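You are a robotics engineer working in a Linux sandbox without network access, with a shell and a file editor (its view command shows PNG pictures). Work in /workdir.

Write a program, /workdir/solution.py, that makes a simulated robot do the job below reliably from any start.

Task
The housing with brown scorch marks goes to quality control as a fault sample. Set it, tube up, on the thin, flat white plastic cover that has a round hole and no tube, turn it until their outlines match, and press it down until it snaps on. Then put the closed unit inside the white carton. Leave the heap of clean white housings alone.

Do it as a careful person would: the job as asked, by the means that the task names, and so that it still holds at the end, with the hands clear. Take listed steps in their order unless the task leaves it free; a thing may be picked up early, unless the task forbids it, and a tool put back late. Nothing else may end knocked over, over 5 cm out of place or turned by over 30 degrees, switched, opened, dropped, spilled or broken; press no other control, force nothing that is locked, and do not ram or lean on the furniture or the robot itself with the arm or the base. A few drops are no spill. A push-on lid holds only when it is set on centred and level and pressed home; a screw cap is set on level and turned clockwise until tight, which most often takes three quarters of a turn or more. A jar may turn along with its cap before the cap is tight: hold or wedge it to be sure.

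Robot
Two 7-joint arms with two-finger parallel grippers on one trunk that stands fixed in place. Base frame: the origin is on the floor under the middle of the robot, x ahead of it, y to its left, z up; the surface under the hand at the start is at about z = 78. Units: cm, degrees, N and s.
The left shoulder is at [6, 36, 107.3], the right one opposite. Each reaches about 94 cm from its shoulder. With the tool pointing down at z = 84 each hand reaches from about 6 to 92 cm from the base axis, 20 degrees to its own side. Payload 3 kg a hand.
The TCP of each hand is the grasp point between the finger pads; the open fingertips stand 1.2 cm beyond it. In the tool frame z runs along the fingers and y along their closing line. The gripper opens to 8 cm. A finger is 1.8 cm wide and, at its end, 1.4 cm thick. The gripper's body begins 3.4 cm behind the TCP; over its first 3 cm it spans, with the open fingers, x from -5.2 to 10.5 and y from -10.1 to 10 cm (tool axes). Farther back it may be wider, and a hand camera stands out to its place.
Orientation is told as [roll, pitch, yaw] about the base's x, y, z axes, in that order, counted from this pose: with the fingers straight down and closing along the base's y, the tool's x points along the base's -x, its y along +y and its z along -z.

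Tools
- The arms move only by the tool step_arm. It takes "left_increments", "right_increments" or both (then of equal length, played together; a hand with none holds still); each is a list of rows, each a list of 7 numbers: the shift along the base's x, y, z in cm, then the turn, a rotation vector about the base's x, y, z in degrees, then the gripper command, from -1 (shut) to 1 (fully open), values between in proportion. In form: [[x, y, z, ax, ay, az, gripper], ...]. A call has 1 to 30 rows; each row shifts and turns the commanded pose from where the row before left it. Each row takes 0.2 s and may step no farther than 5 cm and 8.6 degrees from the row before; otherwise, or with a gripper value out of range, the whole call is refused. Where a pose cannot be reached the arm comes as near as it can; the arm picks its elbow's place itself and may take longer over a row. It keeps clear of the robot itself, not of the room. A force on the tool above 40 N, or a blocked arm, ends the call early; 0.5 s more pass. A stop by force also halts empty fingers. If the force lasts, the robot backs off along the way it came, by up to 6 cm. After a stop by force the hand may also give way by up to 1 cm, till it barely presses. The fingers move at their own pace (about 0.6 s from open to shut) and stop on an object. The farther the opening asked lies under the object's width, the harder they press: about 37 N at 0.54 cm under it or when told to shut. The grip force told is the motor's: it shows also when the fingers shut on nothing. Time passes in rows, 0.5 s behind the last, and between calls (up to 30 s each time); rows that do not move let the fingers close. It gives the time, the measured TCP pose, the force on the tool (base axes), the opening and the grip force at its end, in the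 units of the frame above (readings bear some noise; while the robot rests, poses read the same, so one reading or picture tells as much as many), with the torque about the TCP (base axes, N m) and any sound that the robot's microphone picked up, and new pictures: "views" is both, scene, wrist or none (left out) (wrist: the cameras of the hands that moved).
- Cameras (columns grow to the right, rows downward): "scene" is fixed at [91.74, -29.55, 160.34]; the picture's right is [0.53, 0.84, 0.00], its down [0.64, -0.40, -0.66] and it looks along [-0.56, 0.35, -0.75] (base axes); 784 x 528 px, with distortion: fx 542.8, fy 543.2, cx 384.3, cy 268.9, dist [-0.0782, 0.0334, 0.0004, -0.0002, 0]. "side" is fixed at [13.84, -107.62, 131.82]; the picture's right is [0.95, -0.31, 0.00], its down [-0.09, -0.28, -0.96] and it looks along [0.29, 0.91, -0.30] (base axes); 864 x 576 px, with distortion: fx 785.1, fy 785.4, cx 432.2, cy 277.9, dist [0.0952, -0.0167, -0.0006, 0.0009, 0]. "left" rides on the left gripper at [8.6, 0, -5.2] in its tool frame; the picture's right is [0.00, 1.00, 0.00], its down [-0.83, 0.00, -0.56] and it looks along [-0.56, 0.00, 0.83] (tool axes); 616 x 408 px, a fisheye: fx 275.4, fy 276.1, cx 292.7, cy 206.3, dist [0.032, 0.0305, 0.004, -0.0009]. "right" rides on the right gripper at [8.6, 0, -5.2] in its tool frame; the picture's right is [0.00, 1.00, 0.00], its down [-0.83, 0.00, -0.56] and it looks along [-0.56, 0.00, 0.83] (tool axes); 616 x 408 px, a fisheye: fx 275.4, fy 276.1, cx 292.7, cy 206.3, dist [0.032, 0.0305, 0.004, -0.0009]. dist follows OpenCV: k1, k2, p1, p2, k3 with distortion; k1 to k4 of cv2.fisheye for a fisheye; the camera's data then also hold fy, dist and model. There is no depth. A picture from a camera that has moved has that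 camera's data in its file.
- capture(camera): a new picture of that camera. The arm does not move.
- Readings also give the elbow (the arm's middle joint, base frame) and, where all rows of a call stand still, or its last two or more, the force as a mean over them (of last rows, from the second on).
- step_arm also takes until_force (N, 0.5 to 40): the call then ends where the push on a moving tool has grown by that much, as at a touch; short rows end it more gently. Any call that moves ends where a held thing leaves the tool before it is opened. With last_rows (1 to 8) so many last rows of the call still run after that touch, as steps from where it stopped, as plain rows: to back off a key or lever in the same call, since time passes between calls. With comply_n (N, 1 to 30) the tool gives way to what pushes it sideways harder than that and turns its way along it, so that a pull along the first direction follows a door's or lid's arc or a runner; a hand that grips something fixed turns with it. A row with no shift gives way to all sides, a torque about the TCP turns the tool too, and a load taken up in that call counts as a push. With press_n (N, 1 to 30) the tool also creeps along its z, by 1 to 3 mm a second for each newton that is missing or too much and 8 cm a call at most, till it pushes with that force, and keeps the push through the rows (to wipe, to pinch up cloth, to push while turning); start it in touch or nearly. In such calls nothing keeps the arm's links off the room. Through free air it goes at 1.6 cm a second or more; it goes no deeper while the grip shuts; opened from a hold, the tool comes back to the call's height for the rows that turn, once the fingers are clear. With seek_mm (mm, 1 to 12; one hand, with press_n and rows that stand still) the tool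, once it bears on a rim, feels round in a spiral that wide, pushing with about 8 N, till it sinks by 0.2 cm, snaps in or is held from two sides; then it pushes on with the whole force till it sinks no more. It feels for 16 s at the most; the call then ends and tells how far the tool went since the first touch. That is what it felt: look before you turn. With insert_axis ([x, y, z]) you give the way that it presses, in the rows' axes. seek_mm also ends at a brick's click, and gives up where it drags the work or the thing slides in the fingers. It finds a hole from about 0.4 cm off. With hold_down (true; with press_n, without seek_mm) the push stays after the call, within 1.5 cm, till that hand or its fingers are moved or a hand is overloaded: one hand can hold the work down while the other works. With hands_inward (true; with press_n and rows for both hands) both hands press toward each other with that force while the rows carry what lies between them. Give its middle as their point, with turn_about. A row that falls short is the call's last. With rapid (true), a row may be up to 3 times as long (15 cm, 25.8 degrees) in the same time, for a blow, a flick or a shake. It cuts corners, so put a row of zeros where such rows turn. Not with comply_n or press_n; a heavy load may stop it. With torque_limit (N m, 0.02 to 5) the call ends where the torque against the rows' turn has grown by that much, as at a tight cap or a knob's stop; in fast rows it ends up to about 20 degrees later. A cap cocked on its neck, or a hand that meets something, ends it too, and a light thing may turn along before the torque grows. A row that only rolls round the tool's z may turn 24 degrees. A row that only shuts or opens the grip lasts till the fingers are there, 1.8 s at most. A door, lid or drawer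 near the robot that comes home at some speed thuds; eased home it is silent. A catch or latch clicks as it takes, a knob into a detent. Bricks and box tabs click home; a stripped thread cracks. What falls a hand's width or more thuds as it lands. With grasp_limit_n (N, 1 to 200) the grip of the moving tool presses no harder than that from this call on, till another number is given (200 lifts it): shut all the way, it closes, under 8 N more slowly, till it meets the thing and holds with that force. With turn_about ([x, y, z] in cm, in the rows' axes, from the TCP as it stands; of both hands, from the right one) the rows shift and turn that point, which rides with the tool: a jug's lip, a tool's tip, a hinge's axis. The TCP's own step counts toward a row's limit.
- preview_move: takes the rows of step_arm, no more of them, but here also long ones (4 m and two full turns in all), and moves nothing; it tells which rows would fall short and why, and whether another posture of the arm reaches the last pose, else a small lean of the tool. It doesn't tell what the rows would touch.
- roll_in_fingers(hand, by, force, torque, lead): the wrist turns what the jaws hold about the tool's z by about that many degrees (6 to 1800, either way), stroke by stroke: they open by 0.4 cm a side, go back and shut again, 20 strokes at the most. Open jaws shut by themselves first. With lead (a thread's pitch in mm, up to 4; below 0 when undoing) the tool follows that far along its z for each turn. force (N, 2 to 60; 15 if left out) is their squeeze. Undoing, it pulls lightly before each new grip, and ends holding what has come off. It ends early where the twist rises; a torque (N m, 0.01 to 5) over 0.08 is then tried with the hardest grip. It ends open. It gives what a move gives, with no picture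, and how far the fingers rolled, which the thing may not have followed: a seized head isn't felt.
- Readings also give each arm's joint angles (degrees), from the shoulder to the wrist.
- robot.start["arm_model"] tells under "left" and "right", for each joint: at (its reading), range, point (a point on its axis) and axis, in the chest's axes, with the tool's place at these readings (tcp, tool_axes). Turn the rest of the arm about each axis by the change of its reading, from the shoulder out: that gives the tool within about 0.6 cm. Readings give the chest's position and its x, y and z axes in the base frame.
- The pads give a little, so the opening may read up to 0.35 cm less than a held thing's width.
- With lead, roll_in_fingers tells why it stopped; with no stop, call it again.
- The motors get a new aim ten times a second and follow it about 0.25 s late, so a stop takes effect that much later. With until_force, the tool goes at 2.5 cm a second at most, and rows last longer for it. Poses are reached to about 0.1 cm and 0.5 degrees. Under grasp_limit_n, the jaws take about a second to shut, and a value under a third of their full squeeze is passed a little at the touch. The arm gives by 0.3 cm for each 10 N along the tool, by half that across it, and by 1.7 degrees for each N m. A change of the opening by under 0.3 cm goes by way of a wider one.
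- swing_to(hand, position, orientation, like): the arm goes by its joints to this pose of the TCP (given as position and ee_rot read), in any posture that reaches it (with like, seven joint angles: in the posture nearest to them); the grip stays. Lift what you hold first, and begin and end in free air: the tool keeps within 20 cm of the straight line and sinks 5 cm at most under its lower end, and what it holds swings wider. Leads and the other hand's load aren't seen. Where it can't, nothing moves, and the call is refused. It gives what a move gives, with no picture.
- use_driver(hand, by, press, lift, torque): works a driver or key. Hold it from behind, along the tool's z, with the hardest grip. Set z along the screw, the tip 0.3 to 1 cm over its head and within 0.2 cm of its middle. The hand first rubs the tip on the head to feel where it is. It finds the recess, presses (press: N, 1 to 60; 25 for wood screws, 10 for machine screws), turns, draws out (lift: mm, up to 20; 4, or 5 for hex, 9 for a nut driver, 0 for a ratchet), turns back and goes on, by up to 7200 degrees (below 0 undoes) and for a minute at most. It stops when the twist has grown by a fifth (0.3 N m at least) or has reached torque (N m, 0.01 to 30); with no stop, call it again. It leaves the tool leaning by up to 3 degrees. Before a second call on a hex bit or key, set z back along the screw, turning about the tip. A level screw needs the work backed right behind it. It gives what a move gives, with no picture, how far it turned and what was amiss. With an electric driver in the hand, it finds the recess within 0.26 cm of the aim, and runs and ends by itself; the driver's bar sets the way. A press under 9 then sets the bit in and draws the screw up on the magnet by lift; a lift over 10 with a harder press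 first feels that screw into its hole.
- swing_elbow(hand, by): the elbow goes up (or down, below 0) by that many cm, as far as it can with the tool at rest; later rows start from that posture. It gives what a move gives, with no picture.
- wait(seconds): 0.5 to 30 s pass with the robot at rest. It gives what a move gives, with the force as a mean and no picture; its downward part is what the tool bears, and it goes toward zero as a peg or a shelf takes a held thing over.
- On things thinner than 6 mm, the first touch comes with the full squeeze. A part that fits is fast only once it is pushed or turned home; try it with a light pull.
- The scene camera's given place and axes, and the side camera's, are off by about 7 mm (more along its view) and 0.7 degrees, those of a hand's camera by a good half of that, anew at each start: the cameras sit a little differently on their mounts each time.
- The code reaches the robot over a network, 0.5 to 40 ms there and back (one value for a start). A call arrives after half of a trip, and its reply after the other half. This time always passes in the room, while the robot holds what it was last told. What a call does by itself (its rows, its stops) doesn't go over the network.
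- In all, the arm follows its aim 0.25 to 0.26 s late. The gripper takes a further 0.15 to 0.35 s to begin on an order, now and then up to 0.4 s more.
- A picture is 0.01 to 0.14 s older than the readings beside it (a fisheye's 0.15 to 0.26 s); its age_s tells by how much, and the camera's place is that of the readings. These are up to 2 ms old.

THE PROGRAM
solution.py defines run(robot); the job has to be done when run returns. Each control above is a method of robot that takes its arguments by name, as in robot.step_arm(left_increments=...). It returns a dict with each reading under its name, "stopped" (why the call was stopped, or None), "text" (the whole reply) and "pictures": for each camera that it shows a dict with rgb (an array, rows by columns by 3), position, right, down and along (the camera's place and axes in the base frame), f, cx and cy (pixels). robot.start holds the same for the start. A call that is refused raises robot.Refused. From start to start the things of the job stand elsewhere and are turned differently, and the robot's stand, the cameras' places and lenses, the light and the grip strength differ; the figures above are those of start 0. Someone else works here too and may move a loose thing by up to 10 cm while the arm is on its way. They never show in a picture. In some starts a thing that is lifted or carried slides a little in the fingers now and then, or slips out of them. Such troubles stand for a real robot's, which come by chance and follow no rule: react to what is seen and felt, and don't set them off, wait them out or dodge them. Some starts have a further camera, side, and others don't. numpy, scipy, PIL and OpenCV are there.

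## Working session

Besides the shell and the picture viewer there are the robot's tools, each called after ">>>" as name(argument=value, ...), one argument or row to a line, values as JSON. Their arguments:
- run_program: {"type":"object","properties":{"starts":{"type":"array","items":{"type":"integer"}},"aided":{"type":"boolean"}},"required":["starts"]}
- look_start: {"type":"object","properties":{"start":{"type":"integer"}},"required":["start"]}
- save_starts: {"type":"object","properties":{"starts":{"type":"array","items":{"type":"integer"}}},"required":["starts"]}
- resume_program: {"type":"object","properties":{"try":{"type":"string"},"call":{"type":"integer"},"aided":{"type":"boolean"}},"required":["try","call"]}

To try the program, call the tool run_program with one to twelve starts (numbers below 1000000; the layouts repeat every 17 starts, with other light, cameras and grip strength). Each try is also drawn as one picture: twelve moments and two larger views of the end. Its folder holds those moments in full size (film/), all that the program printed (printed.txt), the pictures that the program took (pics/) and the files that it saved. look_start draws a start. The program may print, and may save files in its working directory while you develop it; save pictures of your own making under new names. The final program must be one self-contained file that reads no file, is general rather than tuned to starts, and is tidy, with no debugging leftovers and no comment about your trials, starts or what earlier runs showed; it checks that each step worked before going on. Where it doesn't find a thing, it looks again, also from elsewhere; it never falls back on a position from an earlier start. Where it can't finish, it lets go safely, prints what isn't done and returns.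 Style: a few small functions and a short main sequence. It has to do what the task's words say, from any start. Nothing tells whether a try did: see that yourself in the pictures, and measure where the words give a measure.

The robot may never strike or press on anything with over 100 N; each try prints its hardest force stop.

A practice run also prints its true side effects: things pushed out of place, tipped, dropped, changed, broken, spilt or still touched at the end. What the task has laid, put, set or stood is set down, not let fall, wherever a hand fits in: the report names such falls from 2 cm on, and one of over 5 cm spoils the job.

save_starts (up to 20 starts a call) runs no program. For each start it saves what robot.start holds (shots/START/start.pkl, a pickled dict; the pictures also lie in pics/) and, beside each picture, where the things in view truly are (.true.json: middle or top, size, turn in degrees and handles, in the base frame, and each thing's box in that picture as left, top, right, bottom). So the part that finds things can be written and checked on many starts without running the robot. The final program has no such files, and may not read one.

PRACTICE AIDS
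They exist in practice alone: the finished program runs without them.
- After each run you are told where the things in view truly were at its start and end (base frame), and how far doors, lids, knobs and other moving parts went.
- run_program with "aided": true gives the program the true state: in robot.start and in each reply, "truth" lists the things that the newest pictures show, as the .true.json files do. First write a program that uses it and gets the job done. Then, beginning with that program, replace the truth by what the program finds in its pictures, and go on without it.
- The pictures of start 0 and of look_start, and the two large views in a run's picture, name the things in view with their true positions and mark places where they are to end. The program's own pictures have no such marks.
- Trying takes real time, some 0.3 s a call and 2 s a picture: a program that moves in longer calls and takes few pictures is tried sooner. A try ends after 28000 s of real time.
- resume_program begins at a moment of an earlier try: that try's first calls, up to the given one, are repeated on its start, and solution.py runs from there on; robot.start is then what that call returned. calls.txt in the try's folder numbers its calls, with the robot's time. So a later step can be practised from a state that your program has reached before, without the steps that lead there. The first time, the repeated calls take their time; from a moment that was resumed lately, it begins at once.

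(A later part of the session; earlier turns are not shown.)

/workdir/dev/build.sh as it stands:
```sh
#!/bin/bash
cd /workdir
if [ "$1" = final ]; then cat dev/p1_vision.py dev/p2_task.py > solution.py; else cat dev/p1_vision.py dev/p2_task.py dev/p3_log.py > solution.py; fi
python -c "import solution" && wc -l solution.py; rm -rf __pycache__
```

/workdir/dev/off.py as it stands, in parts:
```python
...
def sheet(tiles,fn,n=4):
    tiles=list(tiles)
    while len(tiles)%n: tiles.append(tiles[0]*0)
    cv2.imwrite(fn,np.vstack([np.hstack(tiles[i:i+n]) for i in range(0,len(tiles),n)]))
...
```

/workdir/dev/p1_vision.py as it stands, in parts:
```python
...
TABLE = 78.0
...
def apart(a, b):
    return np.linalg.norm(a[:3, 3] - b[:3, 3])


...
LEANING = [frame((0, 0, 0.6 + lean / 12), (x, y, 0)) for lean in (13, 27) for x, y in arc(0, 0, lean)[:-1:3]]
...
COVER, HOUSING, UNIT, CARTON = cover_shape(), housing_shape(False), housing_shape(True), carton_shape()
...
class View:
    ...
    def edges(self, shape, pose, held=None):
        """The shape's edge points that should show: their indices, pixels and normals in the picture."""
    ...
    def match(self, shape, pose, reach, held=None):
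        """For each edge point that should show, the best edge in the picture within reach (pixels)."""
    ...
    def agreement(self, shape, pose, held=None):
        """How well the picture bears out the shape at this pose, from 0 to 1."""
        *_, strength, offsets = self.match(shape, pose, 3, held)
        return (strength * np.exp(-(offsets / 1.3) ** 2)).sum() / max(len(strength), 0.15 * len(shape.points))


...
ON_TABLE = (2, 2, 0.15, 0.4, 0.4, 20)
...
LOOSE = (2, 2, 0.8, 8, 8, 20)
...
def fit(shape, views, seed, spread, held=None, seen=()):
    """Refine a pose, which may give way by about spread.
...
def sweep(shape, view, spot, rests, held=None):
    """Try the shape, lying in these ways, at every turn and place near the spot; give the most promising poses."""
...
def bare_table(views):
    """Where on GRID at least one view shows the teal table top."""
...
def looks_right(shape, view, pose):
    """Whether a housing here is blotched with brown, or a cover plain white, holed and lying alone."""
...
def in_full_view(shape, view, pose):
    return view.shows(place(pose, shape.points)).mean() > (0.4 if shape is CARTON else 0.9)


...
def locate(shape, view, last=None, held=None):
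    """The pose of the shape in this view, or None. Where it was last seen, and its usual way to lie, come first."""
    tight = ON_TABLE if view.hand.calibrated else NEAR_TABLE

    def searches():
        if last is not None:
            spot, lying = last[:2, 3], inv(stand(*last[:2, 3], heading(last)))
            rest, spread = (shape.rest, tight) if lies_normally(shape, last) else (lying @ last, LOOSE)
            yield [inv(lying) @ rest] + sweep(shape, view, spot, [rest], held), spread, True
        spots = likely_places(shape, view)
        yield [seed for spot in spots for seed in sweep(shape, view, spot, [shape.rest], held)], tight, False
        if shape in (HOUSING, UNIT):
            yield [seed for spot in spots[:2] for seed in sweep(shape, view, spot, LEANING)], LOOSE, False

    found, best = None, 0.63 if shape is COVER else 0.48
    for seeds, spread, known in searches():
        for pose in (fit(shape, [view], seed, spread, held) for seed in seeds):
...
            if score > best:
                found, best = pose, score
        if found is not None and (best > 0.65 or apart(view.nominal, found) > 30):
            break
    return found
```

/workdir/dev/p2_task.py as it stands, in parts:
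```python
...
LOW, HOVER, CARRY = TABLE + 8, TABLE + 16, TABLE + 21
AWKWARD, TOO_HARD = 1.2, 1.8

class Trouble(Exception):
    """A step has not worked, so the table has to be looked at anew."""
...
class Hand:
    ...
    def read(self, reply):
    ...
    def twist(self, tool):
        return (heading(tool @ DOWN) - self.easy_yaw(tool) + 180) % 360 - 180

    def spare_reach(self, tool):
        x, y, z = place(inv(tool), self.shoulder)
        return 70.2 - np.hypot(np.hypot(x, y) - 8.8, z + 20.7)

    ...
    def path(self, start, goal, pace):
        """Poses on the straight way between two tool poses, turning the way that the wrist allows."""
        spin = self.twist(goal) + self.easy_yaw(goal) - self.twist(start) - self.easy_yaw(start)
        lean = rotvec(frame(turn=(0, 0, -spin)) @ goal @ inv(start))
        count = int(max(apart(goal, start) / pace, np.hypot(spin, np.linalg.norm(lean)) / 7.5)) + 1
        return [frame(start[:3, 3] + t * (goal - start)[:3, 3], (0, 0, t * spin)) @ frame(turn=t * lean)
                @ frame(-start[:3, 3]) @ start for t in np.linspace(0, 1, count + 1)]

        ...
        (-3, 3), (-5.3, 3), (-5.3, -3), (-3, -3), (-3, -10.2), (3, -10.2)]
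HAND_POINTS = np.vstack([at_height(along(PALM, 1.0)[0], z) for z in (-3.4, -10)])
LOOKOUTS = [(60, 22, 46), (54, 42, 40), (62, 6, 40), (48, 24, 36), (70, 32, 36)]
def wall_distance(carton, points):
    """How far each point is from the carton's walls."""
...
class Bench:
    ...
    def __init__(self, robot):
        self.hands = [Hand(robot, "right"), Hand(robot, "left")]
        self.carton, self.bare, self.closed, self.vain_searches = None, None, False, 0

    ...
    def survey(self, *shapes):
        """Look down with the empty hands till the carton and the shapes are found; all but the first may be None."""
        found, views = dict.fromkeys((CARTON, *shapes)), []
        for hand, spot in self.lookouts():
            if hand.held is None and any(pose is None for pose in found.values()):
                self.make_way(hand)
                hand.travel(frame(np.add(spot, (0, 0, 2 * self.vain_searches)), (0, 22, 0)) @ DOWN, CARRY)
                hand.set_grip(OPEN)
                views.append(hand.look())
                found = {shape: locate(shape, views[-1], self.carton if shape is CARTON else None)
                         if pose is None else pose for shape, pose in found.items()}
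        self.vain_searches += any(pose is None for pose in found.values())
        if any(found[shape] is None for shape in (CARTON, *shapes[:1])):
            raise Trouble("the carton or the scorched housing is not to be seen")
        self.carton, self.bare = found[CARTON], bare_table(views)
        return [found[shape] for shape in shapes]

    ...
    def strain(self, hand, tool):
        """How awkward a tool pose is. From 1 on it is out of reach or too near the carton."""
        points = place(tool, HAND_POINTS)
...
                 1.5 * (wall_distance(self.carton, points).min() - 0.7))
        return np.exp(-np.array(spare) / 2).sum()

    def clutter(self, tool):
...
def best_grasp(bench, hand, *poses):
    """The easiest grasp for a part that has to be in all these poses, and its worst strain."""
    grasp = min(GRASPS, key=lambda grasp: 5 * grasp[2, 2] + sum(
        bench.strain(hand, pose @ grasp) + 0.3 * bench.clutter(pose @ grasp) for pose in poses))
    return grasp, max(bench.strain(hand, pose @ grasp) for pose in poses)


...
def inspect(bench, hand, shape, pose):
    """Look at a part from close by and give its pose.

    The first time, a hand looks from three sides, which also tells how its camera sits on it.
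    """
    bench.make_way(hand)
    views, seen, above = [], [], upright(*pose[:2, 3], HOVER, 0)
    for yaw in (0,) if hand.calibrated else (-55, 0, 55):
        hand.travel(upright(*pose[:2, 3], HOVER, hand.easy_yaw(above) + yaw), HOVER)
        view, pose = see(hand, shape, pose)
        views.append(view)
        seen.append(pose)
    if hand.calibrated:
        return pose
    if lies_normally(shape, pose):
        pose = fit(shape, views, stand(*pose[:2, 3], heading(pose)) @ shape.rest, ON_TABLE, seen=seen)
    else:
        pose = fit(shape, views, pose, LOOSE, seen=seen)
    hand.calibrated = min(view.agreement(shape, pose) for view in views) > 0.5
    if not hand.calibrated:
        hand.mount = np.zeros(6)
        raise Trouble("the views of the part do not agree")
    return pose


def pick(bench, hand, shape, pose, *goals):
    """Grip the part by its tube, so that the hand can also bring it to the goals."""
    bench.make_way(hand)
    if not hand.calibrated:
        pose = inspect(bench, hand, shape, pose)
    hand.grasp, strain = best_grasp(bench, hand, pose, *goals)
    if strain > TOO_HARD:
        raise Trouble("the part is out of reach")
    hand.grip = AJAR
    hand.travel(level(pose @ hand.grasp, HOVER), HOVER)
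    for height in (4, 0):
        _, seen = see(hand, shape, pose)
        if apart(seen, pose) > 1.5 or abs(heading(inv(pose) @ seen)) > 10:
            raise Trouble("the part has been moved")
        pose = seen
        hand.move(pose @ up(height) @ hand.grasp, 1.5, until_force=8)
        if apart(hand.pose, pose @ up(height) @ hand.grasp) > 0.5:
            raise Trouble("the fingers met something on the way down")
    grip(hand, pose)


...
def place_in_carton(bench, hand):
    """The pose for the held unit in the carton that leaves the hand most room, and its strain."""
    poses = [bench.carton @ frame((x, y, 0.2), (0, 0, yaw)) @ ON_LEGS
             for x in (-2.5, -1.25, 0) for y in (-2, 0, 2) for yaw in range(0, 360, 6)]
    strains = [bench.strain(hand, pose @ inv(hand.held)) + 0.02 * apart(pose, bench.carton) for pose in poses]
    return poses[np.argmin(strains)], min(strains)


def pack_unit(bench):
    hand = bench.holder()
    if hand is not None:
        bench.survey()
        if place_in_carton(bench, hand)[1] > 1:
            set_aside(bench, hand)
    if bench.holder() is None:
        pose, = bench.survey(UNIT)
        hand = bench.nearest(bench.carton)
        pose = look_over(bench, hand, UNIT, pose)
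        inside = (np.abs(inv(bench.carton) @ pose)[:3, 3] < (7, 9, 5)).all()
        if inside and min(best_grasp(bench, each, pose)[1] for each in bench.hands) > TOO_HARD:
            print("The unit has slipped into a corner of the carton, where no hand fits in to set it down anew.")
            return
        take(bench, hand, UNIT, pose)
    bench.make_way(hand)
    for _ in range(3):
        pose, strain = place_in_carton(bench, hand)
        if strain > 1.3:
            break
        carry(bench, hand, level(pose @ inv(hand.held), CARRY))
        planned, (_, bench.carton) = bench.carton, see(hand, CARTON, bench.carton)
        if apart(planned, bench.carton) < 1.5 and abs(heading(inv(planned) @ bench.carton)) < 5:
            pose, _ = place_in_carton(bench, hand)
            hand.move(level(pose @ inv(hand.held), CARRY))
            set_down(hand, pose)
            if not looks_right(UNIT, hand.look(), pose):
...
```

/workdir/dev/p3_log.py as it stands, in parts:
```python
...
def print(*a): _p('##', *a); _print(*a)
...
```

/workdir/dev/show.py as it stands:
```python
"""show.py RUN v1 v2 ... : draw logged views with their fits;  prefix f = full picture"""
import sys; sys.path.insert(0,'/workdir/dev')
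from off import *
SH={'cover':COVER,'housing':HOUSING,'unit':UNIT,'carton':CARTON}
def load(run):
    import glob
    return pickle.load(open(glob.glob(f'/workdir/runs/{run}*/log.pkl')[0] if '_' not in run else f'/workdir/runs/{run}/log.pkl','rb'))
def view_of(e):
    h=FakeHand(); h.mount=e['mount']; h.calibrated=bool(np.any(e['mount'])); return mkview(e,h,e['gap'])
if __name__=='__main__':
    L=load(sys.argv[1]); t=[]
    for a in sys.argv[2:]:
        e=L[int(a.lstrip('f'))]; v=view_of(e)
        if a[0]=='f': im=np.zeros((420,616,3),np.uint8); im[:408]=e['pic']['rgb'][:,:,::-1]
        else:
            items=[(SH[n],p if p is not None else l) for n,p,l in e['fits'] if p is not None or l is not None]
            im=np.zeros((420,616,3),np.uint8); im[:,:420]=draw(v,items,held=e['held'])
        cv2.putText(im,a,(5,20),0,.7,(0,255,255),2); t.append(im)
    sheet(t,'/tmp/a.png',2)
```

```bash
cd /workdir && grep -h "carton (" runs/015_start4/log.txt runs/015_start0/log.txt | tail -8; cat > dev/t10.py <<'E'
import sys,re,glob,os; sys.path.insert(0,'/workdir/dev')
from show import *
t=[]
for d in sorted(glob.glob('runs/01[0145]*')):
    r=os.path.basename(d)
    if not os.path.exists(d+'/log.pkl'): continue
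    for i,e in enumerate(load(r)):
        for n,p,l in e['fits']:
            if n=='carton' and e['held'] is not None:
                v=view_of(e); q=fit(CARTON,[v],l,ON_TABLE,e['held']) if p is None else p; a=v.agreement(CARTON,q,e['held'])
                print(r,i,round(a,2),round(apart(q,l),2),len(v.edges(CARTON,q,e['held'])[0]),end=' | ')
                if a<.6:
                    im=e['pic']['rgb'][:,:,::-1].copy(); m=v.match(CARTON,q,3,e['held'])
                    for pp,s,o in zip(m[1]-m[4][:,None]*m[2],m[3],m[4]): cv2.circle(im,(int(pp[0]),int(pp[1])),1,(0,255,0) if s*np.exp(-(o/1.3)**2)>.4 else (0,0,255),-1)
                    t.append(im)
sheet(t[-4:],'/tmp/a.png',2)
E
python dev/t10.py
```

```text
[510] v40 r carton (51.91,18.04,78.03) y166.6 l0.3 0.72
[554] v44 l carton (51.96,17.87,78.07) y166.5 l0.2 0.54
[7] v0 r carton (50.40,16.49,78.55) y-8.5 l0.1 0.74
[78] v6 r carton (50.19,16.20,78.10) y-8.4 l0.1 0.72
[258] v20 r carton (50.18,16.20,78.09) y-8.4 l0.1 0.72
[333] v27 l carton (50.06,16.22,77.84) y-8.0 l0.0 0.76
[352] v28 r carton (50.20,16.19,78.09) y-8.3 l0.1 0.71
[399] v34 l carton (50.30,16.20,77.95) y-7.9 l0.1 0.53
010_start4 10 0.76 0.41 113 | 010_start5 10 0.7 0.55 159 | 010_start6 17 0.73 0.14 161 | 010_start7 10 0.71 0.3 128 | 010_start8 20 0.63 0.31 129 | 010_start9 10 0.66 0.15 125 | 011_start10 10 0.8 0.34 113 | 011_start12 10 0.7 0.43 135 | 011_start13 26 0.69 0.37 184 | 011_start15 10 0.65 0.41 159 | 011_start17 10 0.71 0.59 151 | 011_start18 26 0.66 0.31 198 | 011_start19 24 0.59 0.51 159 | 011_start20 22 0.77 0.41 130 | 011_start21 10 0.83 0.81 104 | 014_start14 17 0.6 0.44 161 | 014_start16 17 0.75 1.05 156 | 015_start0 34 0.53 0.18 169 | 015_start11 48 0.66 0.3 159 | 015_start4 38 0.47 0.1 146 | 015_start4 44 0.54 0.18 165 | 
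```

View /tmp/a.png

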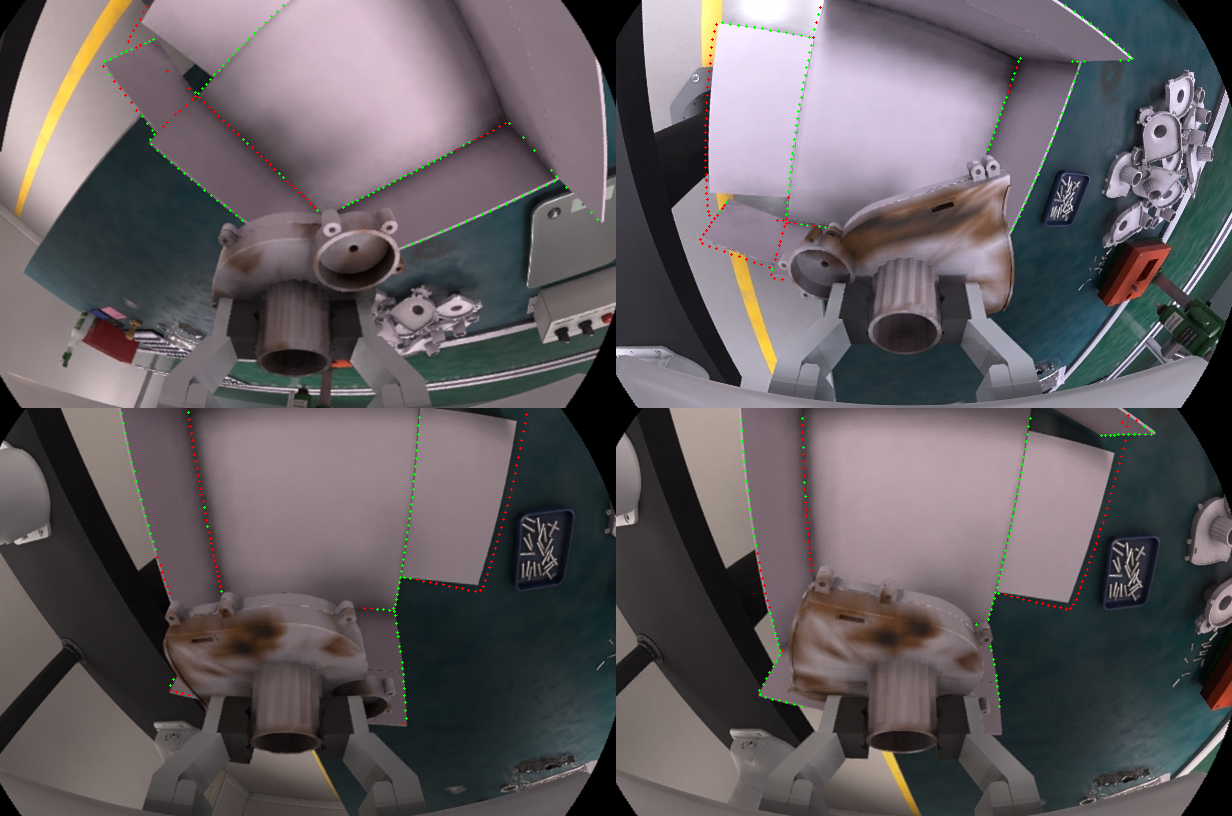

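```bash
cd /workdir && python - <<'E'
s=open('dev/p1_vision.py').read()
def rep(old,new):
    global s
    assert s.count(old)==1,old
    s=s.replace(old,new)
rep('''            score = view.agreement(shape, pose, held) * (known or in_full_view(shape, view, pose) and looks_right(shape, view, pose))
            if score > best:
''','''            score = view.agreement(shape, pose, held) + 0.06 * known
            if score > best and (known or in_full_view(shape, view, pose) and looks_right(shape, view, pose)):
''')
rep("(best > 0.65 or apart","(best > 0.68 or apart")
rep('''            yield [seed for spot in spots[:2] for seed in sweep(shape, view, spot, LEANING)], LOOSE, False''',
'''            yield [seed for spot in spots[:1] for seed in sweep(shape, view, spot, LEANING)], LOOSE, False''')
open('dev/p1_vision.py','w').write(s)
s=open('dev/p2_task.py').read()
rep("for z in (-3.4, -10)])","for z in (-3.4, -5.5, -7.7, -10)])")
rep("AWKWARD, TOO_HARD = 1.2, 1.8","AWKWARD, IMPOSSIBLE = 1.2, 10")
s=s.replace("> TOO_HARD","> IMPOSSIBLE")
rep('''"""How awkward a tool pose is. From 1 on it is out of reach or too near the carton."""''','''"""How near a tool pose comes to the arm's limits, the table and the carton."""''')
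rep('''        spare = (hand.spare_reach(tool), (135 - abs(hand.twist(tool))) / 12, 5 * (points[:, 2].min() - TABLE - 0.7),
                 1.5 * (wall_distance(self.carton, points).min() - 0.7))
        return np.exp(-np.array(spare) / 2).sum()
''','''        spare = np.array([hand.spare_reach(tool), (140 - abs(hand.twist(tool))) / 12,
                          5 * (points[:, 2].min() - TABLE - 0.7), 2 * (wall_distance(self.carton, points).min() - 1)])
        return np.exp(-spare / 2).sum() + IMPOSSIBLE * (spare.min() < 0)
''')
rep("self.carton, self.bare = found[CARTON], bare_table(views)","self.carton, self.bare, self.views = found[CARTON], bare_table(views), views")
rep("self.carton, self.bare, self.closed, self.vain_searches = None, None, False, 0","self.carton, self.bare, self.views = None, None, []\n        self.closed, self.vain_searches = False, 0")
rep('''        raise Trouble("the views of the part do not agree")
''','''        raise Trouble("the views of the part do not agree")
    cartons = (locate(CARTON, view, bench.carton) for view in bench.views if view.hand is hand)
    bench.carton = next((carton for carton in cartons if carton is not None), bench.carton)
''')
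rep('''        if inside and min(best_grasp(bench, each, pose)[1] for each in bench.hands) > IMPOSSIBLE:
            print("The unit has slipped into a corner of the carton, where no hand fits in to set it down anew.")
''','''        if inside and best_grasp(bench, hand, pose)[1] > AWKWARD:
            print("The unit has slipped into the carton, too near a wall to be set down anew.")
''')
rep("if strain > 1.3:","if strain > IMPOSSIBLE:")
rep("if place_in_carton(bench, hand)[1] > 1:","if place_in_carton(bench, hand)[1] > AWKWARD:")
open('dev/p2_task.py','w').write(s)
E
dev/build.sh
```

```text
953 solution.py
```

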